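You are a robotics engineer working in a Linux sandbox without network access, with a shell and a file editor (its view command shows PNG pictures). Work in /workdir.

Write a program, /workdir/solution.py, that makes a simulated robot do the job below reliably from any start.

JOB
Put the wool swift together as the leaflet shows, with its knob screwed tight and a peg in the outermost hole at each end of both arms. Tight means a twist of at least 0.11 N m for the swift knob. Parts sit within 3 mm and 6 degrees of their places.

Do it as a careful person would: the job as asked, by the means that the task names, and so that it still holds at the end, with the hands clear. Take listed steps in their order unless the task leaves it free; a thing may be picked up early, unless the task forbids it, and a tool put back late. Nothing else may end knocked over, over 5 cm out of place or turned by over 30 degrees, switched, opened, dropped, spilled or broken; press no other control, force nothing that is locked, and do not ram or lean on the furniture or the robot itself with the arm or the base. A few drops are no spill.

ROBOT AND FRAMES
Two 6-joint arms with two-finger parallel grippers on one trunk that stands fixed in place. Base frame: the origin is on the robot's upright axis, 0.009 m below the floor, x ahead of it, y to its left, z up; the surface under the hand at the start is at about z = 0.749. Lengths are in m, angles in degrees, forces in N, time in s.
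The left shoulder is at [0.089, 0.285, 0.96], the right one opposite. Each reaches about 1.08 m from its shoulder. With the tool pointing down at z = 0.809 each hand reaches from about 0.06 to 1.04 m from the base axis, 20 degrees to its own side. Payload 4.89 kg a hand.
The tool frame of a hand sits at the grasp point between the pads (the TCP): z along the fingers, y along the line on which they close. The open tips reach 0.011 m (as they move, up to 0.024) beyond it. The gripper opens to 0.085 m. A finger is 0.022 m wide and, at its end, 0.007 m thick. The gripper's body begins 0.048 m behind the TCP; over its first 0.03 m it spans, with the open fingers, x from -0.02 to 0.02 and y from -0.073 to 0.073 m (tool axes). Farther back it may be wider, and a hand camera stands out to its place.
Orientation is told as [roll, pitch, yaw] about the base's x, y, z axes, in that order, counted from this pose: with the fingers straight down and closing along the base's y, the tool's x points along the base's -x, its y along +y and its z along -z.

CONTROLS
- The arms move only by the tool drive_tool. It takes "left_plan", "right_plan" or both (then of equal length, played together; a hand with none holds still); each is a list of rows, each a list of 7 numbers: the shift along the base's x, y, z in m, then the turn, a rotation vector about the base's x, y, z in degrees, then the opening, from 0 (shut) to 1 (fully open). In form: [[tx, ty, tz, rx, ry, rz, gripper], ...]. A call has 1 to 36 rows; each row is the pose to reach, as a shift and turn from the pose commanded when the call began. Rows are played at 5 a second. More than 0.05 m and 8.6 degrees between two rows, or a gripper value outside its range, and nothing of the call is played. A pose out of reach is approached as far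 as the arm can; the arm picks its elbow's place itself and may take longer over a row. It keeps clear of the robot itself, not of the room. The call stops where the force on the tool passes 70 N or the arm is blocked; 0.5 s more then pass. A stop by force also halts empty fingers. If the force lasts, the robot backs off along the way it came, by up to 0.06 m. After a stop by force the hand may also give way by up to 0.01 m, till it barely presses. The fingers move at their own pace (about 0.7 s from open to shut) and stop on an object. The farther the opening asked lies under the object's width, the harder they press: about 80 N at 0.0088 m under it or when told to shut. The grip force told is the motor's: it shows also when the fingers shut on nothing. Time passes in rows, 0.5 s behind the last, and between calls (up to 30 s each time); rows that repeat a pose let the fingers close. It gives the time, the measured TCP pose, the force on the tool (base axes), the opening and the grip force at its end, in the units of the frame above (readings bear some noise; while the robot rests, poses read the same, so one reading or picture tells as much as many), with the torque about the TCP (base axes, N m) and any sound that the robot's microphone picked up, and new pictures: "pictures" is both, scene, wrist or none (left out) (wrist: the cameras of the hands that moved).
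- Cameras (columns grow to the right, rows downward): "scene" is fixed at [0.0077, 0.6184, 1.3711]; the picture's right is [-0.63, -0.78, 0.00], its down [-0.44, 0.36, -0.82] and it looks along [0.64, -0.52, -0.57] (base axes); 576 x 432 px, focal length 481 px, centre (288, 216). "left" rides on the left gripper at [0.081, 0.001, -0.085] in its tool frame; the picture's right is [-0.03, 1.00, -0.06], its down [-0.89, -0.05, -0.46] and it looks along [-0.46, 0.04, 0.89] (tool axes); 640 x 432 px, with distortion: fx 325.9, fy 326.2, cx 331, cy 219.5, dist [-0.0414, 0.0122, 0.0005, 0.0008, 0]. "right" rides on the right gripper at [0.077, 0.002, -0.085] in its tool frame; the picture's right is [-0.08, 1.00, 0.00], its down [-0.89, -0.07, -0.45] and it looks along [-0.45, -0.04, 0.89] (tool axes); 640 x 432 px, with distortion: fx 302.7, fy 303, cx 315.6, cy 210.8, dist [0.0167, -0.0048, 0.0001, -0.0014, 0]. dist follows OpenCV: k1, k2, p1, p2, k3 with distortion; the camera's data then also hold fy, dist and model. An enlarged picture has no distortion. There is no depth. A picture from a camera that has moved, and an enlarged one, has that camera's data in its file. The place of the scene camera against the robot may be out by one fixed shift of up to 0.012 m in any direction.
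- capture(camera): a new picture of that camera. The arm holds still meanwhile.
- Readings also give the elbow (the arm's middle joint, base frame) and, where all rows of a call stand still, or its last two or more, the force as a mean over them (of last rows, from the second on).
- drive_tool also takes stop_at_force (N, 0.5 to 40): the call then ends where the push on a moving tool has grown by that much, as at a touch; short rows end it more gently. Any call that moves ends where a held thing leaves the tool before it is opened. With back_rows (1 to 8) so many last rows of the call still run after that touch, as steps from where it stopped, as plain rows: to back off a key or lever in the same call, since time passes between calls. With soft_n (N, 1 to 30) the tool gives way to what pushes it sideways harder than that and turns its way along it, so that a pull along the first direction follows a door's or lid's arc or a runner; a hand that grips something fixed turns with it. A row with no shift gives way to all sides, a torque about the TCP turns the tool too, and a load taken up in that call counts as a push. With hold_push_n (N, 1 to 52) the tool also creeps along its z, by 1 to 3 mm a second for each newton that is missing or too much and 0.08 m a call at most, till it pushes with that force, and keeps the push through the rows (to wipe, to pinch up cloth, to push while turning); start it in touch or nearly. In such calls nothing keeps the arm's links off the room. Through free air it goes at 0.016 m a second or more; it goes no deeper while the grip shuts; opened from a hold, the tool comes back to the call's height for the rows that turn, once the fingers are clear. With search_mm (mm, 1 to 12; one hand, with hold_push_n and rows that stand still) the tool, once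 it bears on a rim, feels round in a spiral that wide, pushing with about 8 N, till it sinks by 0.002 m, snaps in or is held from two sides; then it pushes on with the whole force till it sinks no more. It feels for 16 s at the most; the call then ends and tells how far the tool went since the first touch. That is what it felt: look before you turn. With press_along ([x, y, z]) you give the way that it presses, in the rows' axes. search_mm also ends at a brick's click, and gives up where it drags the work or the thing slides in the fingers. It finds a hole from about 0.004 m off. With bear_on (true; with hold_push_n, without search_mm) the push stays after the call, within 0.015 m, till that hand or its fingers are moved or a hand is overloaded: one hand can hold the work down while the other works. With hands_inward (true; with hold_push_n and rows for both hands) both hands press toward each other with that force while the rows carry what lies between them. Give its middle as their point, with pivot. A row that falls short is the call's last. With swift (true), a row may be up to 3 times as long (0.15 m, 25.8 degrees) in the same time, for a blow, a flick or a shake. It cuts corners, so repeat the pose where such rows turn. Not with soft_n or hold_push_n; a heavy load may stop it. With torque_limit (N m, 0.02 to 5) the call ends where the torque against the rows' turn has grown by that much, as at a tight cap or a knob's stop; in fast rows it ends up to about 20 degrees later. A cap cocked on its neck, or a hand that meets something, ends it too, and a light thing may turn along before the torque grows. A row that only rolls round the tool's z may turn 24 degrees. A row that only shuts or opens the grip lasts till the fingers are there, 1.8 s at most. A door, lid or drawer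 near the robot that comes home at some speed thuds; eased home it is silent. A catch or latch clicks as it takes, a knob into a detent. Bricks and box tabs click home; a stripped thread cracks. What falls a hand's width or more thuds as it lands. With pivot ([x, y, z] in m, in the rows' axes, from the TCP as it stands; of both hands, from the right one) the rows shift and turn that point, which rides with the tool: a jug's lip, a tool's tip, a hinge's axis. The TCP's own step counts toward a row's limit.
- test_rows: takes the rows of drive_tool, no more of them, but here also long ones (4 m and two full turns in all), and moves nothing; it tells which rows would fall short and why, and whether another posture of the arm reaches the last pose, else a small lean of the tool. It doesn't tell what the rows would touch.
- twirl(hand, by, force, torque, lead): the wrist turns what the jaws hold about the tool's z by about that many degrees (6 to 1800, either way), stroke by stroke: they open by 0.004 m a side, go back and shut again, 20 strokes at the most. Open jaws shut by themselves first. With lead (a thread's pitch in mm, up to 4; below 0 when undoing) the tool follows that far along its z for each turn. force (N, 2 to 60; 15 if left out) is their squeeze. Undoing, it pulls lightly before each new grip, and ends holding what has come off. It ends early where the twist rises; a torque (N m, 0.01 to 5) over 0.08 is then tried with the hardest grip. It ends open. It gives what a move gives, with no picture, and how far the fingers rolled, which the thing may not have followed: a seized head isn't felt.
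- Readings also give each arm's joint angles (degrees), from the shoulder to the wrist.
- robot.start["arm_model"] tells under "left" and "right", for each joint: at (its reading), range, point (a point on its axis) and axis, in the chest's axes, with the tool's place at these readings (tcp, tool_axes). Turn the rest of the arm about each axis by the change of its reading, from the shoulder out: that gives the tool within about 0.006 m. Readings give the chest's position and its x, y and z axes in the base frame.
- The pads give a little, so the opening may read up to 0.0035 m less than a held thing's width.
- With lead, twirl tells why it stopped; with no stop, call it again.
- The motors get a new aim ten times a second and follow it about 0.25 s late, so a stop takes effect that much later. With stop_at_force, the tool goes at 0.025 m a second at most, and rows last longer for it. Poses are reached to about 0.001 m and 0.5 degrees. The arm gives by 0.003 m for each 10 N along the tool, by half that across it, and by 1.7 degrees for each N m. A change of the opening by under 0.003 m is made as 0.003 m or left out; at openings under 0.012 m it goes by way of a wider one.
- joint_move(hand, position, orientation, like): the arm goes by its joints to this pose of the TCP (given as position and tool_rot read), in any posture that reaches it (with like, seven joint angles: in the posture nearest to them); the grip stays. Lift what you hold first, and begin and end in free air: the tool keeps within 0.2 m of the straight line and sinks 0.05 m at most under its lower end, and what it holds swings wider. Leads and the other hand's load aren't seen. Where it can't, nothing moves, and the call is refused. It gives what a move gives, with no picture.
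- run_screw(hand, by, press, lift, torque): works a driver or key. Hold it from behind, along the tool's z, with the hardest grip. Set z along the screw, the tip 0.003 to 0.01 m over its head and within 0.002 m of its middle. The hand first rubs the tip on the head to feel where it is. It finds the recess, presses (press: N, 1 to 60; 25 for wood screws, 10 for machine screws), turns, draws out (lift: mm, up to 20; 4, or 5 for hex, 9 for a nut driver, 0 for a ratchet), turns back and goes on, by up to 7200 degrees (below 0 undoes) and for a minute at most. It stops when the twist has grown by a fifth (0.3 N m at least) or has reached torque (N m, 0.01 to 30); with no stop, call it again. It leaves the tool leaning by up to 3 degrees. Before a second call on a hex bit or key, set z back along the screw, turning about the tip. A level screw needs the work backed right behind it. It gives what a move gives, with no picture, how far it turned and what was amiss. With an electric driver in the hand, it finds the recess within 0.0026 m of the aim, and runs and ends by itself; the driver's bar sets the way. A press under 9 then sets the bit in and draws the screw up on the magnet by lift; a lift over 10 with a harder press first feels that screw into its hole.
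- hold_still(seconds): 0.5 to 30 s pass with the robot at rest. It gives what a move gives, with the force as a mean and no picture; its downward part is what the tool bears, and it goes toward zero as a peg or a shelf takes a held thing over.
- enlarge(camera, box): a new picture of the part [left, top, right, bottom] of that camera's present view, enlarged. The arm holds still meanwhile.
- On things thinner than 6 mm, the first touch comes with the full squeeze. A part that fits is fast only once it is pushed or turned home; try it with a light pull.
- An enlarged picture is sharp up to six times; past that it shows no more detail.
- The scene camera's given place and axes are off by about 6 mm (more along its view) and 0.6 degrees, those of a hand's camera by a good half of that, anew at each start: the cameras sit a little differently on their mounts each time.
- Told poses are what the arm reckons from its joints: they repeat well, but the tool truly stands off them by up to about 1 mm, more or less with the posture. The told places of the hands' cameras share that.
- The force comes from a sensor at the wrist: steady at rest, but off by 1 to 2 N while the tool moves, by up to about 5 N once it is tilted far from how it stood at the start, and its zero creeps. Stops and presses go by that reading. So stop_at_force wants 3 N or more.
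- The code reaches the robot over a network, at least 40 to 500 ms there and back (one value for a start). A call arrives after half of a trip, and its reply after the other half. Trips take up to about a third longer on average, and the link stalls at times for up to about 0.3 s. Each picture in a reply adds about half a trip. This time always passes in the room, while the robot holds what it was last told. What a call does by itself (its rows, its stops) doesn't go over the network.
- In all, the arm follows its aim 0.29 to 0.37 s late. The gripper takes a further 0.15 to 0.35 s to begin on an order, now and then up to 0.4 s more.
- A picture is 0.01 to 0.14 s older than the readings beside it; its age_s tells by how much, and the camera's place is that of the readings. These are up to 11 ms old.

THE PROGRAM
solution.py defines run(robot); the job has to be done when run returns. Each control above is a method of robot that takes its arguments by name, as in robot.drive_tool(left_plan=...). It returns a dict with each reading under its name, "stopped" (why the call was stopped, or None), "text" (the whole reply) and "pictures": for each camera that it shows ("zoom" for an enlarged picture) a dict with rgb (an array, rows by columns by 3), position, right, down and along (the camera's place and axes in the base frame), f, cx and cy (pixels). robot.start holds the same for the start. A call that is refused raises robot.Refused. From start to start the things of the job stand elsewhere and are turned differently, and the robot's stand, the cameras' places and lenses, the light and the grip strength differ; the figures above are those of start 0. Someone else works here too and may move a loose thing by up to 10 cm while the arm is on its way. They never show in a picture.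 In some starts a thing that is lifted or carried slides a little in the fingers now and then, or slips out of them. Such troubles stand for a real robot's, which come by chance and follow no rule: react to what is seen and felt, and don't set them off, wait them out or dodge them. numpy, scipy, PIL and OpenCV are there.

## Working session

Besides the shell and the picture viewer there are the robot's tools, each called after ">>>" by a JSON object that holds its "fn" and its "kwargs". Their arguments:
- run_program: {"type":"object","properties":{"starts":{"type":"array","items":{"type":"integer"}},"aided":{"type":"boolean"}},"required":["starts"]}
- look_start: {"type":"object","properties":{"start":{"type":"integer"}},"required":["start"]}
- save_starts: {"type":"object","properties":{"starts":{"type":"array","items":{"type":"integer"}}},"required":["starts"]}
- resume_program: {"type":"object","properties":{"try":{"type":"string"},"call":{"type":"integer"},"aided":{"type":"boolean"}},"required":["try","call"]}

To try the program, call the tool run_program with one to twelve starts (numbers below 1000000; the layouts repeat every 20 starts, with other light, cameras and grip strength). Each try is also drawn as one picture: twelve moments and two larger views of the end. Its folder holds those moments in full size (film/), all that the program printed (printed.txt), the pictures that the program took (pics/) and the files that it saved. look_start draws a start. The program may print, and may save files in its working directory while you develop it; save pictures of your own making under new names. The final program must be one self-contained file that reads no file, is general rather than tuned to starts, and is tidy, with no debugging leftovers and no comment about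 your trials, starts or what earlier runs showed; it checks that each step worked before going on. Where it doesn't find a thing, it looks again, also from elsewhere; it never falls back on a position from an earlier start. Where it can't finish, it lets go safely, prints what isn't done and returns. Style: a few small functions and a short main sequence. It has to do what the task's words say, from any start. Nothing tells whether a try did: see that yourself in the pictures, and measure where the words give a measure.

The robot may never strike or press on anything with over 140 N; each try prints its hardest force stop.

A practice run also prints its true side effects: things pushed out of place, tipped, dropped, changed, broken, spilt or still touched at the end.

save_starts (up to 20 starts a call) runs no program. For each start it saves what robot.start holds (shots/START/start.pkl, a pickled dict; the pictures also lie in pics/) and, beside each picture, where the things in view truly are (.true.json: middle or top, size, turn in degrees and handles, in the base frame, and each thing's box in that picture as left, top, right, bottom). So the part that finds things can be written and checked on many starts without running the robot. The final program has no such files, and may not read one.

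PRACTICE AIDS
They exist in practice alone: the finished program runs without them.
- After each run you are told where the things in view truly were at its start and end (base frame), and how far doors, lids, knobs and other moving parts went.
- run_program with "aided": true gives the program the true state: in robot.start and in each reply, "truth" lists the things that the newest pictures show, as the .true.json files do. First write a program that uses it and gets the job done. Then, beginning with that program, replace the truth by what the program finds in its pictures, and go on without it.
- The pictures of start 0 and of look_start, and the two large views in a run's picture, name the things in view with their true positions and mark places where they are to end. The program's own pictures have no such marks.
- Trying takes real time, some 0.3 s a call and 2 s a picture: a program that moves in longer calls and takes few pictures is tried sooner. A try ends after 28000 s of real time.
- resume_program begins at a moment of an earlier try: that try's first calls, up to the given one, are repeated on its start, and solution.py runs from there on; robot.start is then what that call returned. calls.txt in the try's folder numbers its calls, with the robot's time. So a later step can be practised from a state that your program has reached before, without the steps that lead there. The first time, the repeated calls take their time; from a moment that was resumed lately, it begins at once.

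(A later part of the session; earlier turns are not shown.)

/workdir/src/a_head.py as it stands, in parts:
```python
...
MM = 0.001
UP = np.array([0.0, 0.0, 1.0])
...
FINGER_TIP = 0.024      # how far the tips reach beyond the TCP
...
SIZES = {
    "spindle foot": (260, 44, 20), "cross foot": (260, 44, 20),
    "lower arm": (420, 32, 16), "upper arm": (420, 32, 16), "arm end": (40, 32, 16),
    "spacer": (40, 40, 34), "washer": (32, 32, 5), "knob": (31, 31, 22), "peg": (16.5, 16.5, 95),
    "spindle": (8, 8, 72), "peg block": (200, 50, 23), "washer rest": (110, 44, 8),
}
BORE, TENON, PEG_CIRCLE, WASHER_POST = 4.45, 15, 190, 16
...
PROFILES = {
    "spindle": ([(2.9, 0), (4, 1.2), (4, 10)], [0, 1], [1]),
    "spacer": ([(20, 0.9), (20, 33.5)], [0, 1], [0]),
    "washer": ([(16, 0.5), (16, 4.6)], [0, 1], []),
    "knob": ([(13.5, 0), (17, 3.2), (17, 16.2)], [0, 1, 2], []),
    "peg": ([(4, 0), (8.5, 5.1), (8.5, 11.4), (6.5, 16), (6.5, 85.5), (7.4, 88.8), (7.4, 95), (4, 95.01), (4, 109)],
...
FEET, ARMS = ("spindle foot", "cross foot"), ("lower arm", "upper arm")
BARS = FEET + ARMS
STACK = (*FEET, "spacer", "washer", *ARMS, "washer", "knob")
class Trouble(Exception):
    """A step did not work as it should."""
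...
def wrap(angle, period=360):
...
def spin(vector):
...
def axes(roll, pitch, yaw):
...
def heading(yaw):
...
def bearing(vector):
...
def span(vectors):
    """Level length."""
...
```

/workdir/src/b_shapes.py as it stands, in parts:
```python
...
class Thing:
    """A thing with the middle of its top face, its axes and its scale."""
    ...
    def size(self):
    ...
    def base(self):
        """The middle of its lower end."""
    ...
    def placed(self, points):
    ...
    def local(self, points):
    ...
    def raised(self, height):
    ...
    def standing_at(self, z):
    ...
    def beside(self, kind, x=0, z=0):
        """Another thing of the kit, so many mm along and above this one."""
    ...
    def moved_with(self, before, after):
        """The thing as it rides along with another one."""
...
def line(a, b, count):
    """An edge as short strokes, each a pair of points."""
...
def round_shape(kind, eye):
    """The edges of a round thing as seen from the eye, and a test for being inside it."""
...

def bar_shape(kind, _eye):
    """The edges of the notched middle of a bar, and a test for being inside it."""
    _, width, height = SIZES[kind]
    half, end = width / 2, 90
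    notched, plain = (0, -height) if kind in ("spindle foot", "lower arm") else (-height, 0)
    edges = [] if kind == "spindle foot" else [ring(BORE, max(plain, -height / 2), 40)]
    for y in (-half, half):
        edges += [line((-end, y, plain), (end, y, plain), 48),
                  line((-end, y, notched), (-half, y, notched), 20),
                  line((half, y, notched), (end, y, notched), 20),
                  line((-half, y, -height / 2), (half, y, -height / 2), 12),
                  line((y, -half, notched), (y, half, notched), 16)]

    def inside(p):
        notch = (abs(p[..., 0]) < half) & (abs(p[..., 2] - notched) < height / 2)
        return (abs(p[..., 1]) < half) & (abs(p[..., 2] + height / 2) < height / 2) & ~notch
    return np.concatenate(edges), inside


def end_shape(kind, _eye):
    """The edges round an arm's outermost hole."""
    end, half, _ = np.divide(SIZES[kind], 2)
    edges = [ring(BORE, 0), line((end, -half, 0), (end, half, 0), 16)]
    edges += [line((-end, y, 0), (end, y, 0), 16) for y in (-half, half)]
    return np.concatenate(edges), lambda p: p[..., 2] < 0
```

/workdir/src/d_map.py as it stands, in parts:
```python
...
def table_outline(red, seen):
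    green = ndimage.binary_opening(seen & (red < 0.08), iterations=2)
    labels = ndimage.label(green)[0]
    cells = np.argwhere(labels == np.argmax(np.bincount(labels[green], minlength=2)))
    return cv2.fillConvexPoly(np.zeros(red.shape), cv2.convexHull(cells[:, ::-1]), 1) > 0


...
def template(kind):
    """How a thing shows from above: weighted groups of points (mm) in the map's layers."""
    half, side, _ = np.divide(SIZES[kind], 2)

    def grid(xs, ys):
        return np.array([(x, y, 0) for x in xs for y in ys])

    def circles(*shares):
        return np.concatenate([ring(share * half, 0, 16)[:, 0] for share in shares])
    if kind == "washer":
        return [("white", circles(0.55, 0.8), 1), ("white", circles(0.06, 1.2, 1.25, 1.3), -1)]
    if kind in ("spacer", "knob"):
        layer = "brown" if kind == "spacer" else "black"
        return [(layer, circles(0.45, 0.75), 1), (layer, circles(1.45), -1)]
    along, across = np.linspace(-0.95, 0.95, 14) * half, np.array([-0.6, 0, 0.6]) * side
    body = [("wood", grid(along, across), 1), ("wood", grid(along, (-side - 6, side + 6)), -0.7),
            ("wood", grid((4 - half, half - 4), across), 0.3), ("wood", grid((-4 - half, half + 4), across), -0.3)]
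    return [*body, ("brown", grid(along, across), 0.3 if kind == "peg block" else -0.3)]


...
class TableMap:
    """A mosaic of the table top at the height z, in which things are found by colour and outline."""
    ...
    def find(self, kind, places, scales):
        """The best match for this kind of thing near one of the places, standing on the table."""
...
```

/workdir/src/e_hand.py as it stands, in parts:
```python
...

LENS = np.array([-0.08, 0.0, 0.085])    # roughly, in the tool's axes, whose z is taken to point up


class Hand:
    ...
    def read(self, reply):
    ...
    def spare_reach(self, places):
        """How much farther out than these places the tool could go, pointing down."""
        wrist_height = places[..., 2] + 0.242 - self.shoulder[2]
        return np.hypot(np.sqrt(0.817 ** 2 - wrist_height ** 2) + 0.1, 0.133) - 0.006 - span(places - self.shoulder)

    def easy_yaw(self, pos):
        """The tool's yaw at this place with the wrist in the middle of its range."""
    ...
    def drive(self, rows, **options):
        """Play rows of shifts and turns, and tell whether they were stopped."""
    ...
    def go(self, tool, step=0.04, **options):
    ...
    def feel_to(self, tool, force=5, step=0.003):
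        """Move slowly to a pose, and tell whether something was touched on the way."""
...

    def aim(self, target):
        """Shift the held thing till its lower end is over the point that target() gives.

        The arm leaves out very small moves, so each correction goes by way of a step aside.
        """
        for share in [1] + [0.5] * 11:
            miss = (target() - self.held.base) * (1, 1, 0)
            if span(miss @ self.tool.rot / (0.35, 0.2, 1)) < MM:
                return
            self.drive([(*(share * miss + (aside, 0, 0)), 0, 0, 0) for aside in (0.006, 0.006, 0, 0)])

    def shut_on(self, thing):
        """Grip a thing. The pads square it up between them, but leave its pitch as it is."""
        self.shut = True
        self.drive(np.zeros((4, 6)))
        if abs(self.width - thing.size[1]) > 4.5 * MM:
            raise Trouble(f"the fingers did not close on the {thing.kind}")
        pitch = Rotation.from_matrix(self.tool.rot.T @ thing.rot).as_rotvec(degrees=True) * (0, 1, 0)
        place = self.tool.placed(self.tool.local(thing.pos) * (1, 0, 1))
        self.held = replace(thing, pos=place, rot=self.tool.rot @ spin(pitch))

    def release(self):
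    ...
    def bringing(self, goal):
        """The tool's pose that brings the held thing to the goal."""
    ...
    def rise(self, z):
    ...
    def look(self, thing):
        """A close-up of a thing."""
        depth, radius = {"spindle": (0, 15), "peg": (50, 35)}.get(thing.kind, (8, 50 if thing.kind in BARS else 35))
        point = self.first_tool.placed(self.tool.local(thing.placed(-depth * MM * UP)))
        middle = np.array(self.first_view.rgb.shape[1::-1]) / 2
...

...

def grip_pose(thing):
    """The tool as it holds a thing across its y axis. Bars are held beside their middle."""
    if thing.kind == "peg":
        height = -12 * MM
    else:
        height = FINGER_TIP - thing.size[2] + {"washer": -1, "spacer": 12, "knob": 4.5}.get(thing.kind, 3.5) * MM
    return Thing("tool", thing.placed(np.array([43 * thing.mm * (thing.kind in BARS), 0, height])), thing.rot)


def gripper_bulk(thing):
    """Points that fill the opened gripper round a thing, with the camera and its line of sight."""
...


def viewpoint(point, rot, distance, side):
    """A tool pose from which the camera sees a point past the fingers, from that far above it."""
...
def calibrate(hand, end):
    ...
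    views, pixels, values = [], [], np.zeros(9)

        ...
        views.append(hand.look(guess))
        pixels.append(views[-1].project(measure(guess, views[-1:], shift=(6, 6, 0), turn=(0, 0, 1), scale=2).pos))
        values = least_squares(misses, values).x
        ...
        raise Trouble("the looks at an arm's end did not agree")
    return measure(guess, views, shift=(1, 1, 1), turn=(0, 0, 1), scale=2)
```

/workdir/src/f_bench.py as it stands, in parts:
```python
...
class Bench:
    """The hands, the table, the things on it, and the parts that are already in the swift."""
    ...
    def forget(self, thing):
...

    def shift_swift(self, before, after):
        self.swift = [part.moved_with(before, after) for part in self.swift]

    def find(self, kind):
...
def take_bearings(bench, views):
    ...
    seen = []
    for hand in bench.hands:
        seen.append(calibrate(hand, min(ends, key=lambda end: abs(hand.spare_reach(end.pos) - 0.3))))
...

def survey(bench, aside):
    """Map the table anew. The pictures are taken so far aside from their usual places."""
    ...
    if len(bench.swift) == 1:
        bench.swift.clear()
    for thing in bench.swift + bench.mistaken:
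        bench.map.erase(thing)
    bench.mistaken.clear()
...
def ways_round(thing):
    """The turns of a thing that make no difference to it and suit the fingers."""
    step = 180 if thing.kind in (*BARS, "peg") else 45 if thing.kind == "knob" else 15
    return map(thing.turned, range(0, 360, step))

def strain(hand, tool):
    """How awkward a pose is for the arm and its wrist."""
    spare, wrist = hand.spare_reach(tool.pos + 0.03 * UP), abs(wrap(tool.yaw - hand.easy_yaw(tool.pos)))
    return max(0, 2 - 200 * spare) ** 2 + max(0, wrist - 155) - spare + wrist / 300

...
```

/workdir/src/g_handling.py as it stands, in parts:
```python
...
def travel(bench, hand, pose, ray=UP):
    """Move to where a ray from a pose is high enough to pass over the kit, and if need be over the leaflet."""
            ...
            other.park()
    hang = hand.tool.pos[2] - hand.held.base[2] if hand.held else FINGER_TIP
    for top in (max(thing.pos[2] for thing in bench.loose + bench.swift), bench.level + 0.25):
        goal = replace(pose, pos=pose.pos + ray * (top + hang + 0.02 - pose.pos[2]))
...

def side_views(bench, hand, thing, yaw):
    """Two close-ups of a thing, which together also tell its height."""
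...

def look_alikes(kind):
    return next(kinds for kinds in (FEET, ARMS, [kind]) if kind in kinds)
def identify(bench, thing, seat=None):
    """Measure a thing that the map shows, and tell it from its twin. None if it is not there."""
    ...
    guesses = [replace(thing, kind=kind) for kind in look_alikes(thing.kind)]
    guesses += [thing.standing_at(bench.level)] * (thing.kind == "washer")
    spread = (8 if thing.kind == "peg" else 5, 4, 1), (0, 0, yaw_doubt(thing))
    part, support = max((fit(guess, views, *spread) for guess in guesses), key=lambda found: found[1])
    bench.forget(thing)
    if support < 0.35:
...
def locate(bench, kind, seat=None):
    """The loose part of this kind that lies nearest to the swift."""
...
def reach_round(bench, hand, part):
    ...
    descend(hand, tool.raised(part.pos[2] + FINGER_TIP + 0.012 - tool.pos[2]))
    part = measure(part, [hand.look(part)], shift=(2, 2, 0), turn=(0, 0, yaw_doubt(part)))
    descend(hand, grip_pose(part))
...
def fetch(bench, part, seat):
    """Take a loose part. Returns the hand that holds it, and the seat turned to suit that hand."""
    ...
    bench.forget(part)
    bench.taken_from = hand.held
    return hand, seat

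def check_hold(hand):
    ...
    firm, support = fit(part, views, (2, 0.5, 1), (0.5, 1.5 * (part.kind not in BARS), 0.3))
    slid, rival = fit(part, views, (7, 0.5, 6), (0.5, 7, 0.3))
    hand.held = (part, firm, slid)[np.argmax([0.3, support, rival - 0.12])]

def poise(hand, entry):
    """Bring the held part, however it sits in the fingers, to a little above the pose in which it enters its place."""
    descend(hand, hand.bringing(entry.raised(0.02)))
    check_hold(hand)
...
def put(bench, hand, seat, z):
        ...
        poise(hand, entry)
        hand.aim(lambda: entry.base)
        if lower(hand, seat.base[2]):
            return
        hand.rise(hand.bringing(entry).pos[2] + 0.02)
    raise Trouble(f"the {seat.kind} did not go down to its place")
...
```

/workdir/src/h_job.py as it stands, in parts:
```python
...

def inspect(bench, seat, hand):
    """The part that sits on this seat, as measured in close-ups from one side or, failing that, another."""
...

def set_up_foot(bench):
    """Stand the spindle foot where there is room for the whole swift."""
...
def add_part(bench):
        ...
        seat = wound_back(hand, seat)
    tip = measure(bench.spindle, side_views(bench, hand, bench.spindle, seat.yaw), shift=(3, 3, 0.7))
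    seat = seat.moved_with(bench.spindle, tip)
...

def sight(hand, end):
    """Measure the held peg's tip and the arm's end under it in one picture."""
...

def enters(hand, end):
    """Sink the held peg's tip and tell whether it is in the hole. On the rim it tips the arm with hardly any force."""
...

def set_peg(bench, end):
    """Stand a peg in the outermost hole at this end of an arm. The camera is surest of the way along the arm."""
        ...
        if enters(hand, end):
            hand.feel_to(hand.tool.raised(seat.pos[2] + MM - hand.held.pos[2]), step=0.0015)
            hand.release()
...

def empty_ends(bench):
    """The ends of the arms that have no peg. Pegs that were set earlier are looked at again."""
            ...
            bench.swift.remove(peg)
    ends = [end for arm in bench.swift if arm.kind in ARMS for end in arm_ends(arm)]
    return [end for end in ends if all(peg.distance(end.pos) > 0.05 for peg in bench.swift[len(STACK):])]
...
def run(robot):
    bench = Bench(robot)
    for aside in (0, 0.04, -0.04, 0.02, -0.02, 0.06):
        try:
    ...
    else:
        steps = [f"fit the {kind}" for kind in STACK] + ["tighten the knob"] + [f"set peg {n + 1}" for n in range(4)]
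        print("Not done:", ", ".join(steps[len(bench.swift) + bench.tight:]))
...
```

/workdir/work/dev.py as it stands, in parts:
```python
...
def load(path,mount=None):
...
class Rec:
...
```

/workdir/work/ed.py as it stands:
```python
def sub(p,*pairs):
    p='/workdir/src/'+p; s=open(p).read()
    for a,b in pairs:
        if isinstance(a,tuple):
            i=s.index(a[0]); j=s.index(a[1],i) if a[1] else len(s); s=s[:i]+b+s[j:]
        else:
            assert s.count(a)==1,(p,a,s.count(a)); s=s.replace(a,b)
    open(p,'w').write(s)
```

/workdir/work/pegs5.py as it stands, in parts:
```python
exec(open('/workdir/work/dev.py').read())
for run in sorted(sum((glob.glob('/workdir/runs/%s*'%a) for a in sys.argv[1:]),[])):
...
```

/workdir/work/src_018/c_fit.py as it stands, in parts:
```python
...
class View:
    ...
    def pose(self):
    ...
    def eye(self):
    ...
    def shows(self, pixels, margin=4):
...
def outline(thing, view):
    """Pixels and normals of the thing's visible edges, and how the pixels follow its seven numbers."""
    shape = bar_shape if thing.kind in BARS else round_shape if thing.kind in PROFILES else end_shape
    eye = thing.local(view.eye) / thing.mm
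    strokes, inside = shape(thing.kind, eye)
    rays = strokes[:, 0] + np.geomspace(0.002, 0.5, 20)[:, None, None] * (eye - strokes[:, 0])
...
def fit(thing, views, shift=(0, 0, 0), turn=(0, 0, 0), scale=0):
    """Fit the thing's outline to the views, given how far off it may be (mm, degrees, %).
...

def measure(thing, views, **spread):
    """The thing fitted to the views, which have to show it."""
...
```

```bash
cd /workdir && cat > work/d5.py <<'E'
import pickle,glob,numpy as np,cv2
from PIL import Image
im=np.full((900,1400,3),255,np.uint8)
for k in range(10): cv2.line(im,(20+150*k,0),(20+150*k,900),(220,220,220))
for y in (50,150,250): cv2.line(im,(0,y),(1400,y),(220,220,220))
for y in range(4): cv2.line(im,(0,850-150*y),(1400,850-150*y),(220,220,220))
A=[]
for f in sorted(glob.glob('/workdir/runs/035*/drift.pkl')):
    D=pickle.load(open(f,'rb')); e=D[:,6:]-D[:,3:6]; e-=e.mean(0)
    for a in (0,1):
        want=D[1:,a]-e[:-1,a]; got=np.diff(D[:,6+a]); s=np.sign(want)
        for w,g,r,d in zip(want*s,got*s,e[1:,a]*s,abs(D[1:,a])):
            cv2.circle(im,(int(20+150*d),int(150-200*r)),1,(0,0,255),-1); cv2.circle(im,(int(20+150*w),int(850-150*g+np.random.uniform(-7,7))),1,(255,0,0),-1); A.append((d,r))
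A=np.array(A)
for lo in np.arange(0,9,0.4): m=(A[:,0]>lo)&(A[:,0]<lo+0.4); print('%.1f: %.2f+-%.2f'%(lo,A[m,1].mean(),A[m,1].std()),end='  ')
Image.fromarray(im).save('/workdir/work/o.png')
E
python work/d5.py
```

```text
0.0: -0.27+-0.43  0.4: -0.11+-0.48  0.8: -0.05+-0.50  1.2: 0.02+-0.49  1.6: -0.05+-0.48  2.0: -0.03+-0.49  2.4: -0.00+-0.48  2.8: -0.01+-0.48  3.2: -0.04+-0.49  3.6: -0.03+-0.42  4.0: 0.00+-0.42  4.4: -0.03+-0.56  4.8: -0.02+-0.52  5.2: -0.08+-0.51  5.6: -0.04+-0.49  6.0: -0.03+-0.40  6.4: 0.01+-0.48  6.8: -0.17+-0.47  7.2: -0.16+-0.42  7.6: -0.08+-0.50  8.0: -0.04+-0.57  8.4: -0.14+-0.51  8.8: 0.03+-0.54  
```

View /workdir/work/o.png

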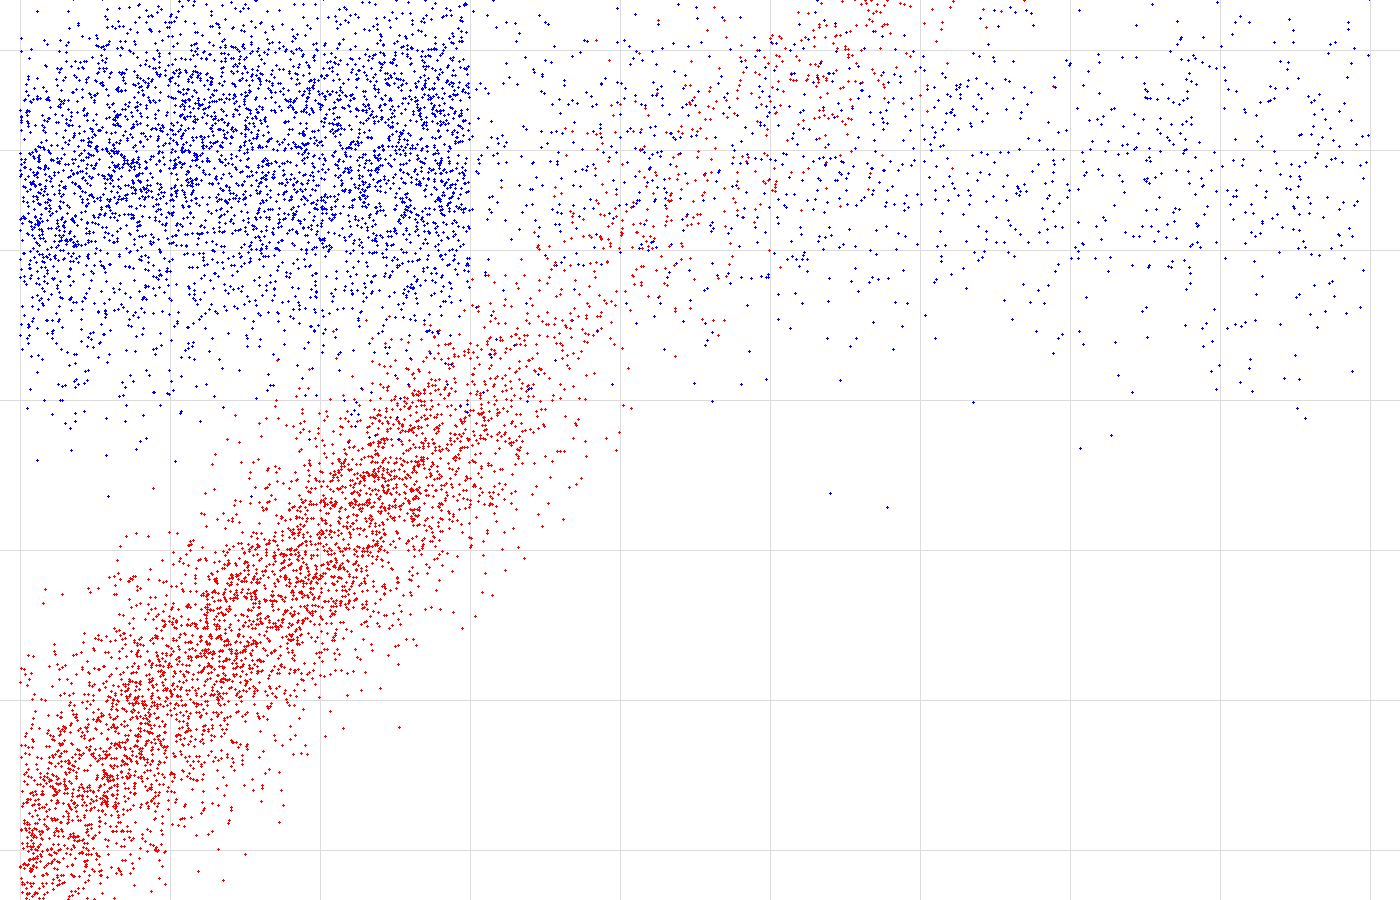

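```bash
cd /workdir && python - <<'E'
import pickle,numpy as np
from scipy import ndimage
D=pickle.load(open('runs/035_start1/drift.pkl','rb'))
for nm,c in (('raw',D[:,3:6]),('round',np.cumsum(D[:,:3].round(1),0))):
    e=D[:,6:]-c; print(nm,e.std(0),(e-ndimage.uniform_filter1d(e,31,axis=0)).std(0))
E
sed -i 's/e=D\[:,6:\]-D\[:,3:6\]; e-=e.mean(0)/D[:,:3]=D[:,:3].round(1); e=D[:,6:]-np.cumsum(D[:,:3],0); e-=e.mean(0)/' work/d5.py; python work/d5.py
```

```text
raw [0.4551408  0.40615691 0.37810363] [0.27839555 0.26330322 0.2789047 ]
round [0.28022072 0.26705201 0.27847282] [0.27305871 0.26213885 0.27344646]
0.0: -0.03+-0.26  0.4: 0.00+-0.28  0.8: -0.01+-0.28  1.2: 0.00+-0.27  1.6: -0.04+-0.26  2.0: -0.04+-0.28  2.4: -0.04+-0.28  2.8: -0.05+-0.24  3.2: -0.06+-0.31  3.6: -0.02+-0.24  4.0: -0.03+-0.26  4.4: -0.08+-0.26  4.8: -0.04+-0.25  5.2: -0.03+-0.28  5.6: -0.04+-0.25  6.0: -0.06+-0.24  6.4: -0.01+-0.26  6.8: -0.11+-0.24  7.2: -0.04+-0.28  7.6: -0.04+-0.25  8.0: -0.10+-0.21  8.4: -0.02+-0.25  8.8: 0.02+-0.28  
```

View /workdir/work/o.png

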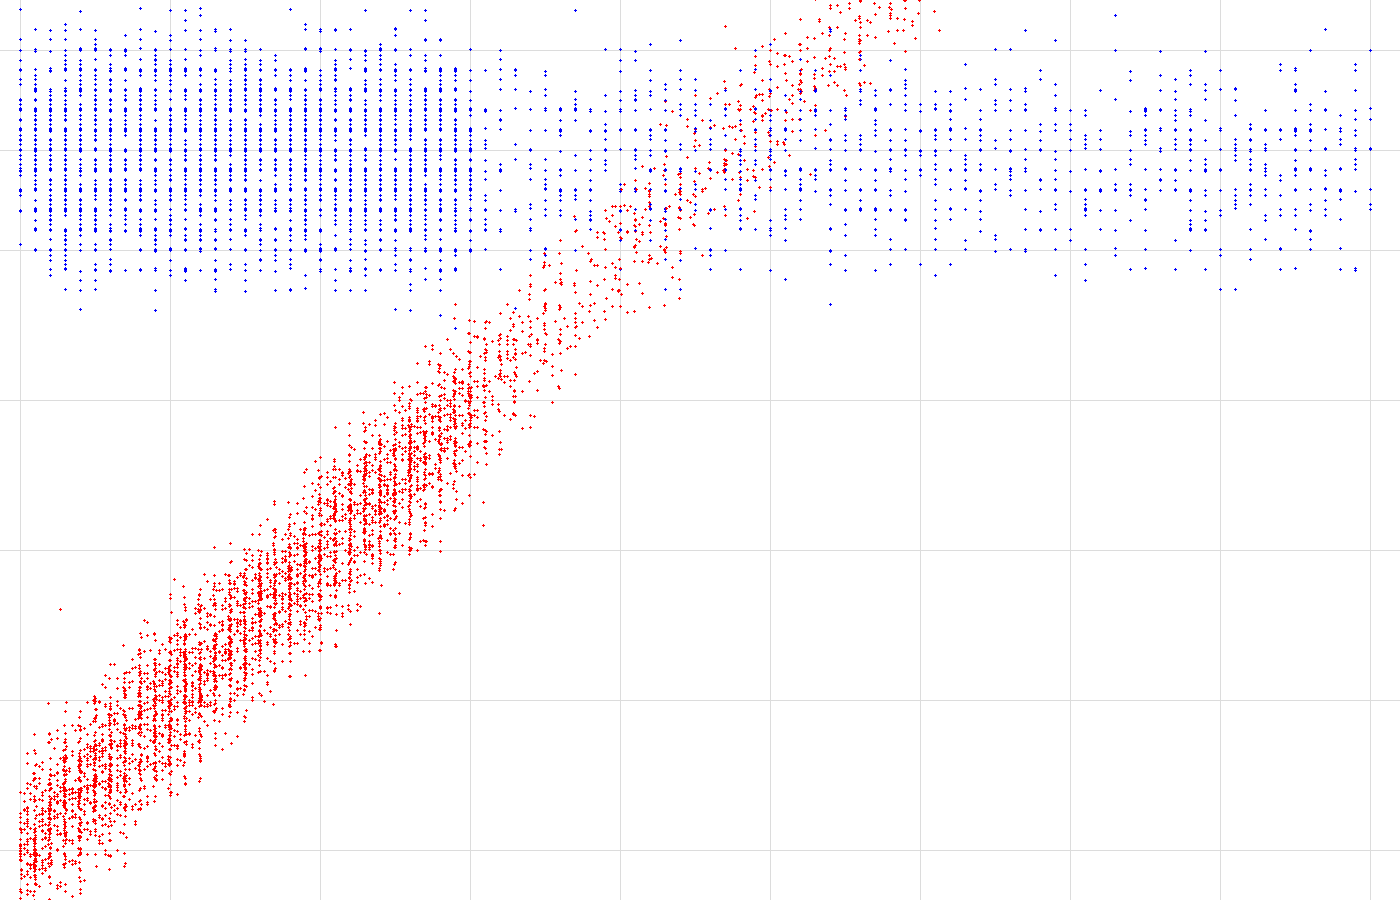

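```bash
cd /workdir && python - <<'E'
import pickle,numpy as np,glob
np.set_printoptions(precision=2,suppress=True,linewidth=200)
G=[];E=[];C=[]
for f in sorted(glob.glob('runs/035*/drift.pkl')):
    D=pickle.load(open(f,'rb')); d=D[:,:3].round(1); e=D[:,6:]-np.cumsum(d,0); e-=e.mean(0)
    G.append(np.diff(D[:,6:],axis=0)); E.append(np.stack([e[:-1],e[1:]],1)); C.append(d[1:])
    ks=np.linspace(0.4,2.5,2000)
    for a in range(3):
        for nm,v in (('pos',D[:,6+a]),('step',G[-1][:,a])):
            p=abs(np.exp(2j*np.pi*np.outer(ks,v)).mean(1)); print(nm,a,'%.3f %.2f'%(1/ks[p.argmax()],p.max()),end=' | ')
    print()
G,E,C=map(np.concatenate,(G,E,C))
print(np.histogram(abs(G[:,:2]),np.arange(-0.05,4,0.1))[0])
print(np.histogram(E[:,1,:2],np.arange(-0.85,0.9,0.1))[0])
for lo,hi in ((0,0.05),(0.05,0.15),(0.15,0.35),(0.35,0.65),(0.65,0.95),(0.95,1.25),(1.25,2),(2,9)):
    m=(abs(C[:,:2])>=lo)&(abs(C[:,:2])<hi); print(lo,hi,m.sum(),np.corrcoef(E[:,0,:2][m],E[:,1,:2][m])[0,1].round(2), np.sort(G[:,:2][m]*np.sign(C[:,:2][m]+1e-9))[::max(1,m.sum()//25)])
E
```

```text
pos 0 1.268 0.08 | step 0 0.464 0.08 | pos 1 0.748 0.07 | step 1 0.628 0.08 | pos 2 1.114 0.06 | step 2 1.034 0.23 | 
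pos 0 0.501 0.06 | step 0 1.202 0.07 | pos 1 0.581 0.07 | step 1 0.664 0.07 | pos 2 1.072 0.07 | step 2 1.022 0.26 | 
pos 0 0.525 0.07 | step 0 0.691 0.07 | pos 1 2.474 0.07 | step 1 2.480 0.08 | pos 2 1.519 0.08 | step 2 1.049 0.22 | 
[ 76 149 116 143 158 131 143 130 131 119 152 134 153 147 146 142 143 156 168 130 157 120 116 155 128 137 114 112  96  95  71  61  42  47  49  31  28  15  22  22]
[  6  22  70 145 292 445 599 724 757 737 639 406 278 162  83  23   4]
0 0.05 56 -0.05 [-0.6 -0.5 -0.4 -0.3 -0.3 -0.3 -0.2 -0.2 -0.1 -0.1  0.   0.   0.   0.   0.   0.1  0.1  0.2  0.2  0.2  0.3  0.3  0.4  0.4  0.4  0.5  0.5  0.8]
0.05 0.15 143 0.0 [-1.  -0.6 -0.4 -0.4 -0.3 -0.3 -0.3 -0.2 -0.1 -0.1  0.   0.  -0.   0.   0.   0.1  0.1  0.1  0.2  0.2  0.2  0.2  0.3  0.3  0.4  0.4  0.5  0.6  0.7]
0.15 0.35 260 0.09 [-0.7 -0.4 -0.3 -0.2 -0.1 -0.1 -0.1  0.   0.   0.1  0.1  0.1  0.2  0.2  0.3  0.3  0.4  0.4  0.5  0.5  0.6  0.6  0.7  0.7  0.8  1. ]
0.35 0.65 401 0.02 [-0.7 -0.2 -0.1  0.   0.1  0.2  0.2  0.3  0.3  0.4  0.4  0.4  0.5  0.5  0.6  0.6  0.6  0.7  0.7  0.8  0.8  0.9  1.   1.   1.2  1.6]
0.65 0.95 434 0.06 [-0.3  0.2  0.3  0.3  0.4  0.4  0.5  0.5  0.6  0.6  0.6  0.7  0.7  0.8  0.8  0.8  0.9  0.9  1.   1.   1.1  1.2  1.2  1.3  1.4  1.5]
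0.95 1.25 440 -0.07 [-0.2  0.4  0.5  0.6  0.7  0.8  0.8  0.9  0.9  1.   1.   1.   1.1  1.1  1.1  1.2  1.2  1.3  1.3  1.4  1.4  1.5  1.6  1.6  1.7  1.8]
1.25 2 961 -0.01 [0.1 0.8 1.  1.1 1.2 1.2 1.3 1.3 1.4 1.4 1.5 1.5 1.5 1.6 1.6 1.7 1.7 1.8 1.8 1.8 1.9 2.  2.  2.1 2.3 2.5]
2 9 2691 0.0 [1.  1.7 1.9 2.  2.2 2.3 2.3 2.4 2.5 2.6 2.7 2.8 2.9 3.1 3.3 3.6 4.1 4.5 5.  5.5 6.  6.6 7.1 7.8 8.3 9. ]
```

```bash
cd /workdir && grep -il "slip" runs/*/printed.txt | while read f; do echo $f $(grep -ih slip $f | sort | uniq -c); done; python - <<'E'
import pickle,glob,numpy as np
from scipy.spatial.transform import Rotation as R
for f in sorted(glob.glob('/workdir/runs/0[23][23]*/rec.pkl')):
    r=pickle.load(open(f,'rb'))['fits']; out=[]
    for i,x in enumerate(r):
        g,vs,kw,t,q=x[:5]
        if kw.get('shift',(0,))[0]==7 and q>r[i-1][4]+0.07:
            d=(t[1]-g[1])@g[2]*1000; a=R.from_matrix(g[2].T@t[2]).as_rotvec(degrees=True)
            out.append('%d %s q%.2f>%.2f d%s p%.0f'%(i,g[0],q,r[i-1][4],d.round(0),a[1]))
    print(f[14:-8],' | '.join(out))
E
```

```text
runs/022_start46/printed.txt 1 Trouble: the lower arm slipped out of the fingers.
runs/033_start5067/printed.txt 1 Trouble: the spacer slipped out of the fingers.
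runs/033_start5099/printed.txt 1 Trouble: the upper arm slipped out of the fingers.
022_start40 
022_start41 33 spindle foot q0.81>0.74 d[-0. -0.  1.] p-1 | 64 lower arm q0.79>0.59 d[-1. -0.  1.] p-2
022_start42 55 lower arm q0.92>0.80 d[-0. -0.  1.] p-2
022_start43 55 lower arm q0.86>0.71 d[-0.  0.  1.] p-2
022_start44 34 upper arm q0.96>0.72 d[-1. -0. -3.] p-4 | 46 cross foot q0.99>0.64 d[-0.  0. -3.] p-3 | 98 knob q0.62>0.29 d[-1. -1.  5.] p0
022_start45 
022_start46 28 upper arm q1.00>0.72 d[-1. -0. -3.] p-3 | 45 spindle foot q0.81>0.52 d[-0. -0. -4.] p-3 | 109 lower arm q0.81>0.55 d[-1. -0. -2.] p-6
022_start47 
022_start48 38 spindle foot q0.87>0.78 d[-0. -0.  1.] p-1
022_start49 63 lower arm q0.83>0.70 d[ 0. -0.  1.] p-2
022_start50 30 cross foot q1.00>0.62 d[-1.  0. -5.] p-5 | 60 lower arm q0.79>0.70 d[-0.  0.  1.] p-2
022_start51 
033_start46 57 washer q0.86>0.57 d[-1. -0.  3.] p-1 | 64 lower arm q0.79>0.68 d[-0.  0.  1.] p-2 | 84 knob q0.58>0.32 d[-0.  0.  4.] p-0 | 124 peg q0.63>0.53 d[ -2.   0. -16.] p1 | 128 peg q0.61>0.51 d[ -0.   0. -15.] p-3
033_start5008 76 lower arm q0.83>0.71 d[-1. -0. -1.] p-4
033_start5017 56 lower arm q0.83>0.73 d[-1. -0.  1.] p-2
033_start5024 37 spindle foot q0.90>0.76 d[-0. -0.  1.] p-1 | 64 lower arm q0.86>0.78 d[-1. -0. -0.] p-2
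033_start5036 30 lower arm q0.93>0.79 d[-0.  0.  2.] p-1
033_start5050 
033_start5058 42 cross foot q0.82>0.66 d[-1.  0. -3.] p-3 | 62 lower arm q0.82>0.48 d[-0. -0. -4.] p-6
033_start5067 51 cross foot q0.94>0.56 d[-1. -0. -4.] p-4 | 81 lower arm q0.84>0.71 d[-0. -0. -0.] p-3
033_start5068 
033_start5074 53 lower arm q0.87>0.80 d[-1. -1.  2.] p-2
033_start5090 62 lower arm q0.85>0.54 d[-0. -0. -2.] p-5
033_start5099 33 spindle foot q0.88>0.60 d[-0.  1. -1.] p-3
```

```bash
cd /workdir; for r in 022_start46 033_start5067 033_start5099; do echo "== $r"; grep -m1 -B9 "slipped" runs/$r/log.txt | cut -c1-130; done
```

```text
== 022_start46
== fetch lower arm lower arm call 98
  99  173.9 l n=3 [0.618  0.419  0.9059] [0.1, 0.0, 86.6] w47.9 F [-0.4  0.  -0.8] Tz 0.0  
 100  179.5 l n=24 [0.6179 0.4192 0.7954] [0.1, 0.0, 86.6] w47.9 F [ 0.3  0.1 -0.2] Tz 0.0 {'stop_at_force': 5} 
  FIT 31 lower arm n=1 q=0.74 [0.6151 0.3767 0.7585] d [0.5 0.1 0. ] r [ 0.  0. -0.] yaw 86.5 s 1.010
 102  182.0 l n=7 [0.6172 0.4201 0.7698] [-0.4, 0.1, 86.1] w47.9 F [-0.1  0.5 -1. ] Tz 0.02 {'stop_at_force': 5} 
 103  184.2 l n=4 [0.6172 0.4202 0.7698] [-0.4, 0.1, 86.1] w32.6 F [ 0.3  0.7 -0.2] Tz 0.01  
== set_down left lower arm call 103
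== put left lower arm 0.7453833566774675 call 103
 104  185.8 l n=7 [0.6173 0.4205 0.8694] [-0.2, -0.1, 86.1] w0.0 F [-0.5  0.5 -0.2] Tz 0.0  stopped in row 5 (left hand): the held
!! TROUBLE in put the lower arm slipped out of the fingers
== 033_start5067
== fetch spacer spacer call 86
  87  141.5 r n=3 [ 0.7361 -0.1789  0.9041] [-0.1, -0.2, 3.8] w55.9 F [-0.5  0.   0.6] Tz 0.0  
  88  146.2 r n=20 [ 0.7366 -0.1788  0.8124] [-0.1, -0.1, 3.8] w56.2 F [0.1 0.5 0.2] Tz 0.01 {'stop_at_force': 5} 
  FIT 27 spacer n=1 q=0.97 [ 0.7359 -0.1788  0.7765] d [-0.4 -0.1  0. ] r [0. 0. 0.] yaw 3.9 s 1.003
  90  148.7 r n=8 [ 0.7364 -0.1786  0.7781] [0.1, 0.4, 4.3] w56.2 F [-0.7 -0.3  0.4] Tz 0.01 {'stop_at_force': 5} 
  91  151.0 r n=4 [ 0.7364 -0.1786  0.7783] [0.1, 0.3, 4.3] w39.5 F [-0.7 -0.1  0.9] Tz 0.01  
== set_down right spacer call 91
== put right spacer 0.7454134384521457 call 91
  92  152.5 r n=7 [ 0.7358 -0.1788  0.8831] [0.1, 0.1, 4.3] w21.7 F [-0.5  0.1  0.8] Tz -0.01  stopped in row 5 (right hand): the 
!! TROUBLE in put the spacer slipped out of the fingers
== 033_start5099
 240  444.1 r n=3 [0.5441 0.1805 0.8968] [-0.2, -0.1, 84.2] w46.0 F [-0.2 -0.6  0.4] Tz 0.01  
 241  449.4 r n=22 [0.5438 0.1817 0.7929] [0.1, -0.2, 83.8] w46.0 F [ 0.4 -0.6  0.6] Tz 0.02 {'stop_at_force': 5} 
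  FIT 64 upper arm n=1 q=0.99 [0.5392 0.1406 0.7568] d [-0.1  0.3  0. ] r [ 0.  0. -0.] yaw 84.0 s 0.948
 243  451.8 r n=6 [0.5436 0.181  0.7691] [0.2, 0.4, 84.3] w46.0 F [ 0.3 -0.6  0.5] Tz 0.0 {'stop_at_force': 5} 
      TRUTH swift arm [0.539, 0.14, 0.749] -96.0 180 [0.741, 0.757]
 244  454.0 r n=4 [0.5436 0.181  0.7691] [0.2, 0.3, 84.2] w30.4 F [ 0.2 -0.7  0.4] Tz 0.03  
      TRUTH swift arm [0.54, 0.14, 0.75] -96.0 180 [0.741, 0.759]
   SOUND thud
 245  456.1 r n=7 [0.5433 0.1807 0.9013] [0.2, 0.3, 84.3] w0.0 F [ 0.2 -0.6 -0.2] Tz 0.0  stopped in row 7 (right hand): the held 
!! TROUBLE in add_part the upper arm slipped out of the fingers
```

```bash
cd /workdir && cp -r src work/src_033 && cat > work/p1.py <<'E'
exec(open('/workdir/work/ed.py').read())
sub('a_head.py',
 ('''    "spindle": (8, 8, 72), "peg block": (200, 50, 23), "washer rest": (110, 44, 8),
''','''    "fallen peg": (110, 13, 14.5), "spindle": (8, 8, 72), "peg block": (200, 50, 23), "washer rest": (110, 44, 8),
'''))
sub('b_shapes.py',
 ('''def bar_shape(kind, _eye):''','''def as_peg(fallen):
    """A fallen peg, whose x axis points to its head, with the axes of a standing one."""
    top = fallen.placed(np.array([fallen.size[0], 0, -fallen.size[1]]) / 2)
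    return Thing("peg", top, fallen.rot @ axes(0, 90, 0), fallen.scale)


def fallen_shape(kind, eye):
    peg = as_peg(Thing(kind, np.zeros(3), np.eye(3), 1 / MM))
    edges, inside = round_shape("peg", peg.local(eye))
    return peg.placed(edges), lambda p: inside(peg.local(p))


def bar_shape(kind, _eye):'''),
 ('''    return np.concatenate(edges), lambda p: p[..., 2] < 0
''','''    return np.concatenate(edges), lambda p: p[..., 2] < 0


SHAPES = {**dict.fromkeys(PROFILES, round_shape), **dict.fromkeys(BARS, bar_shape),
          "fallen peg": fallen_shape, "arm end": end_shape}
'''))
sub('c_fit.py',
 ('''    shape = bar_shape if thing.kind in BARS else round_shape if thing.kind in PROFILES else end_shape
''',''),
 ('shape(thing.kind, eye)','SHAPES[thing.kind](thing.kind, eye)'),
 (('def measure(',None),'''def best_fit(views, guesses, **spread):
    return max((fit(guess, views, **spread) for guess in guesses), key=lambda found: found[1])


def measure(views, *guesses, **spread):
    """The thing fitted to the views, which have to show it."""
    thing, support = best_fit(views, guesses, **spread)
    if support < 0.3:
        raise Trouble(f"the {thing.kind} was not seen where it should be")
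    return thing

'''))
sub('d_map.py',
 ('''    cells = np.argwhere(labels == np.argmax(np.bincount(labels[green], minlength=2)))
''','''    areas = np.bincount(labels[green], minlength=1)
    cells = np.argwhere((areas >= 0.15 * areas.max())[labels])
'''),
 ('''    return [*body, ("brown", grid(along, across), 0.3 if kind == "peg block" else -0.3)]''',
  '''    return [*body, ("brown", grid(along, across), -0.3 if kind in BARS else 0.3)]'''))
sub('e_hand.py',
 (('    def aim(self','    def shut_on'),'''    def aim(self, target, tolerance):
        """Shift the held thing till its lower end is over the point that target() gives.

        The arm lands a little off each time and leaves out very small moves, so each correction goes
        by way of a step aside. Lastly it is told to be where it is, or it may yet jump on the way down.
        """
        for count in range(1, 30):
            miss = (target() - self.held.base) * (1, 1, 0)
            if span(miss) + 0.5 * MM / count < tolerance:
                self.drive([(*(miss / count - miss), 0, 0, 0)])
                return
            self.drive([(*(miss / count + (aside, 0, 0)), 0, 0, 0) for aside in (0.006, 0.006, 0, 0)])

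'''),
 ('''        depth, radius = {"spindle": (0, 15), "peg": (50, 35)}.get(thing.kind, (8, 50 if thing.kind in BARS else 35))
''','''        frames = {"spindle": (0, 15), "peg": (50, 35), "fallen peg": (8, 65), **dict.fromkeys(BARS, (8, 50))}
        depth, radius = frames.get(thing.kind, (8, 35))
'''),
 (('def grip_pose','def gripper_bulk'),'''def grip_pose(thing):
    """The tool as it holds a thing across its y axis. It leans on a fallen peg, so as to be able to stand it up."""
    tip_height = {"washer": -1, "spacer": 12, "knob": 4.5, "fallen peg": 2.5}.get(thing.kind, 3.5) * MM
    height = -12 * MM if thing.kind == "peg" else FINGER_TIP + tip_height - thing.size[2]
    along, lean = (26, 45) if thing.kind == "fallen peg" else (43 * (thing.kind in BARS), 0)
    return Thing("tool", thing.placed(np.array([along * thing.mm, 0, height])), thing.rot @ axes(0, lean, 0))


'''),
 ('measure(guess, views[-1:], shift','measure(views[-1:], guess, shift'),
 ('measure(guess, views, shift','measure(views, guess, shift'))
sub('f_bench.py',
 ('''def survey(bench, aside):''','''def follow_arms(bench, views):
    """Find how far the arms on the swift have turned."""
    arms = [part for part in bench.swift if part.kind in ARMS]
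    if arms:
        found = TableMap(views, arms[0].base[2]).find("lower arm", arms[0].pos * [(1, 1, 0)], [bench.scale])
        turned = arms[0].turned(wrap(found.yaw - arms[0].yaw, 180 / len(arms)))
        bench.shift_swift(arms[0], turned, STACK.index("lower arm"))


def survey(bench, aside):'''),
 ('''    def shift_swift(self, before, after):
        self.swift = [part.moved_with(before, after) for part in self.swift]
''','''    def shift_swift(self, before, after, first=0):
        self.swift[first:] = [part.moved_with(before, after) for part in self.swift[first:]]
'''),
 ('''        bench.swift.clear()
''','''        bench.swift.clear()
    follow_arms(bench, views)
'''),
 ('''    step = 180 if thing.kind in (*BARS, "peg") else 45 if thing.kind == "knob" else 15
''','''    step = {"spacer": 15, "washer": 15, "knob": 45, "fallen peg": 360}.get(thing.kind, 180)
'''),
 ('''    spare, wrist = hand.spare_reach(tool.pos + 0.03 * UP), abs(wrap(tool.yaw - hand.easy_yaw(tool.pos)))
''','''    spare = hand.spare_reach(tool.placed(WRIST * UP) + (0.03 - WRIST) * UP)
    wrist = abs(wrap(tool.yaw - hand.easy_yaw(tool.pos)))
'''))
sub('e_hand.py',('''places[..., 2] + 0.242 -''','places[..., 2] + WRIST -'),
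 ('''whose z is taken to point up
''','''whose z is taken to point up
WRIST = 0.242                           # behind the TCP
'''))
sub('g_handling.py',
 ('''    hang = hand.tool.pos[2] - hand.held.base[2] if hand.held else FINGER_TIP
''','''    hang = np.linalg.norm(hand.tool.pos - hand.held.base) + 0.01 if hand.held else FINGER_TIP
'''),
 (('def side_views','def look_alikes'),'''def side_view(bench, hand, thing, yaw, side):
    near, far = (viewpoint(thing.pos, spin(yaw * UP), distance, 0.3 * side) for distance in (0, 1))
    travel(bench, hand, near, far.pos - near.pos)
    return hand.look(thing)


def side_views(bench, hand, thing, yaw):
    """Two close-ups of a thing, which together also tell its height."""
    return [side_view(bench, hand, thing, yaw, side) for side in (-1, 1)]


def yaw_doubt(thing):
    """How far a thing may be turned from where it is expected, as far as that shows."""
    return 0, 0, {"knob": 15, "fallen peg": 4}.get(thing.kind, 1.5 * (thing.kind in BARS))


'''),
 (('''    guesses += [thing.standing_at(bench.level)]''','    bench.forget(thing)'),
  '''    guesses += {"washer": [thing.standing_at(bench.level)], "fallen peg": [thing.turned(180)]}.get(thing.kind, [])
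    part, support = best_fit(views, guesses, shift=(5 if thing.kind in STACK else 8, 4, 1), turn=yaw_doubt(thing))
'''),
 ('''measure(part, [hand.look(part)], shift=(2, 2, 0), turn=(0, 0, yaw_doubt(part)))''','''measure([hand.look(part)], part, shift=(2, 2, 0), turn=yaw_doubt(part))'''),
 ('''    bench.taken_from = hand.held
''','''    bench.taken_from = hand.held = as_peg(hand.held) if part.kind == "fallen peg" else hand.held
'''),
 ('''    slid, rival = fit(part, views, (7, 0.5, 6), (0.5, 7, 0.3))
''','''    sunk = [part.raised(-depth) for depth in (0, 0.01, 0.02) if depth < part.size[2]]
    slid, rival = best_fit(views, sunk, shift=(7, 0.5, 6), turn=(0.5, 7, 0.3))
'''),
 ('entry.raised(0.02)','entry.raised(0.03)'),
 ('hand.aim(lambda: entry.base)','hand.aim(lambda: entry.base, 0.55 * MM)'),
 ('hand.rise(hand.bringing(entry).pos[2] + 0.02)','hand.rise(hand.bringing(entry).pos[2] + 0.03)'))
sub('h_job.py',
 (('def inspect','def set_up_foot'),'''def sagging(bench, peg):
    """A peg as it stands when its weight has tipped its arm."""
    hub = bench.swift[STACK.index("lower arm")]
    return peg.moved_with(hub, replace(hub, rot=spin(3.2 * heading(bearing(peg.pos - hub.pos) + 90)) @ hub.rot))


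def inspect(bench, seat, hand):
    """The part that sits on this seat, as measured in close-ups from one side or, failing that, another."""
    poses, sway = ([seat, sagging(bench, seat)], 8) if seat.kind == "peg" else ([seat], 3)
    for yaw in (seat.yaw, hand.easy_yaw(seat.pos) + 60):
        part, support = best_fit(side_views(bench, hand, seat, yaw), poses, shift=(sway, sway, 2), turn=yaw_doubt(seat))
        if support > 0.35 and any(abs(part.pos[2] - pose.pos[2]) < 3 * MM for pose in poses):
            return part
    raise Trouble(f"the {seat.kind} does not sit in its place")


'''),
 ('measure(bench.spindle, side_views(bench, hand, bench.spindle, seat.yaw), shift','measure(side_views(bench, hand, bench.spindle, seat.yaw), bench.spindle, shift'),
 (('def sight','def enters'),'''def next_peg(bench, seat):
    """A peg from the block or, once that is empty, one that has fallen on the table."""
    with suppress(Trouble):
        return locate(bench, "peg", seat)
    for _ in range(3):
        if peg := identify(bench, bench.find("fallen peg"), seat):
            return peg
    raise Trouble("no peg was seen")


def sight(hand, end):
    """Measure the held peg's tip and the arm's end under it in one picture."""
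    views = [hand.look(end.raised(0.02))]
    hand.held = measure(views, hand.held, shift=(0.5, 0.5, 0))
    return measure(views, end, shift=(1.5, 2, 1), turn=(0, 0, 0.5))


'''),
 (('def set_peg','def empty_ends'),'''def set_peg(bench, level_end):
    """Stand a peg in the outermost hole at this end of an arm, which the peg opposite may have raised."""
    seat = level_end.beside("peg", z=SIZES["peg"][2]).turned(90)
    hand, seat = fetch(bench, next_peg(bench, seat), seat)
    end = measure([side_view(bench, hand, level_end, seat.yaw, 1)], level_end, level_end.raised(0.011),
                  shift=(4, 15, 2), turn=(0, 0, 5))
    seat.pos = np.array([*end.pos[:2], seat.pos[2]])
    travel(bench, hand, hand.bringing(seat))
    bench.swift.append(seat)
    for across in (0, 0, 0.4, -0.4, 0.8, -0.8):
        poise(hand, seat.standing_at(end.pos[2]))
        end = sight(hand, end)
        hand.aim(lambda: sight(hand, end).placed(np.array([0, across * MM, 0])), 0.3 * MM)
        if enters(hand, end):
            hand.feel_to(hand.tool.raised(seat.pos[2] + 2.5 * MM - hand.held.pos[2]), step=0.0015)
            hand.release()
            return
        hand.go(hand.tool.raised(0.02), 0.002)
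    raise Trouble("a peg did not go into its hole")


'''),
 ('for arm in bench.swift if arm.kind in ARMS for end','for arm in bench.swift[::-1] if arm.kind in ARMS for end'),
 ('(0, 0.04, -0.04, 0.02, -0.02, 0.06)','(0, 0.04, -0.04, 0.02, -0.02, 0.06, -0.06, 0)'),
 (('        steps = [f"fit','    for hand in bench.hands:'),'''        steps = [f"fit the {kind}" for kind in STACK[len(bench.swift):]] + ["tighten the knob"] * (not bench.tight)
        print("Not done:", *steps, "set all four pegs", sep="\\n- ")
'''))
E
python work/p1.py && sh build.sh && python work/names.py && awk 'length>120' src/[a-y]_*.py
```

```text
1293 solution.py
undefined set()
unused set() {'_eye', '_'}
long [1237, 1238, 1246, 1281, 1291, 1293]
```

```bash
cd /workdir && python - <<'E'
exec(open('/workdir/work/ed.py').read())
sub('h_job.py',('''    seat.pos = np.array([*end.pos[:2], seat.pos[2]])
''','''    seat.pos = np.array([*end.pos[:2], min(end.pos[2], level_end.pos[2] + 2 * MM) + seat.size[2]])
'''),('seat.pos[2] + 2.5 * MM - hand','seat.pos[2] + MM - hand'))
E
cat > work/t21.py <<'E'
exec(open('/workdir/work/dev.py').read())
R=Rec('033_start46')
for i in (123,127):
    part,views,*_=R.fit(i); t,q=best_fit(views,[part.raised(-d) for d in (0,.01,.02)],shift=(7,.5,6),turn=(.5,7,.3)); print('hold',q,part.local(t.pos)*1000,Rotation.from_matrix(part.rot.T@t.rot).as_rotvec(degrees=True))
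R=Rec('033_start5024'); st=list(R.r['states'].values())[-1]
class B: shift_swift=Bench.shift_swift
b=B(); b.swift=[Thing(*t) for t in st[4]]
for i in (139,140):
    seat,views,*_=R.fit(i); t,q=best_fit(views,[seat,sagging(b,seat)],shift=(8,8,2)); print('sag',q,(t.pos-sagging(b,seat).pos)*1000)
R=Rec('033_start5036'); st=list(R.r['states'].values())[-1]; b.scale=st[2]
for i in (-1,-2,-3):
    b.swift=[Thing(*t) for t in st[4]]; follow_arms(b,R.survey(i)[0]); print('arms',[round(p.yaw,1) for p in b.swift[4:6]])
R=Rec('033_start5058'); st=list(R.r['states'].values())[-1]; b.scale=st[2]
for i in (-1,-2,-3):
    b.swift=[Thing(*t) for t in st[4]]; y=b.swift[4].yaw; follow_arms(b,R.survey(i)[0]); print('arms',y,[round(p.yaw,1) for p in b.swift[4:6]])
    m=TableMap(*R.survey(i)); print((m.inland>0).sum()*4e-6, m.find('knob',m.busy,[b.scale]).pos)
E
python work/t21.py
```

```text
hold 0.8541666666666666 [ -1.0368  -0.1001 -20.9485] [-0.1145  0.1999  0.0005]
hold 0.8257261410788381 [  1.8399   0.3871 -19.6771] [ 0.0208 -3.5487 -0.0026]
sag 0.9245283018867925 [ 0.2064 -0.7534  0.2034]
sag 0.7658536585365854 [ 0.4956 -0.8006  0.0037]
arms [np.float64(-62.3), np.float64(27.8)]
arms [np.float64(-62.3), np.float64(27.8)]
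arms [np.float64(-62.0), np.float64(28.1)]
arms 12.232029596861006 [np.float64(12.7)]
0.8452999999999999 [ 0.5849 -0.272   0.7703]
arms 12.232029596861006 [np.float64(12.3)]
0.844152 [ 0.5849 -0.272   0.7703]
arms 12.232029596861006 [np.float64(12.6)]
0.844544 [ 0.5849 -0.27    0.7703]
```

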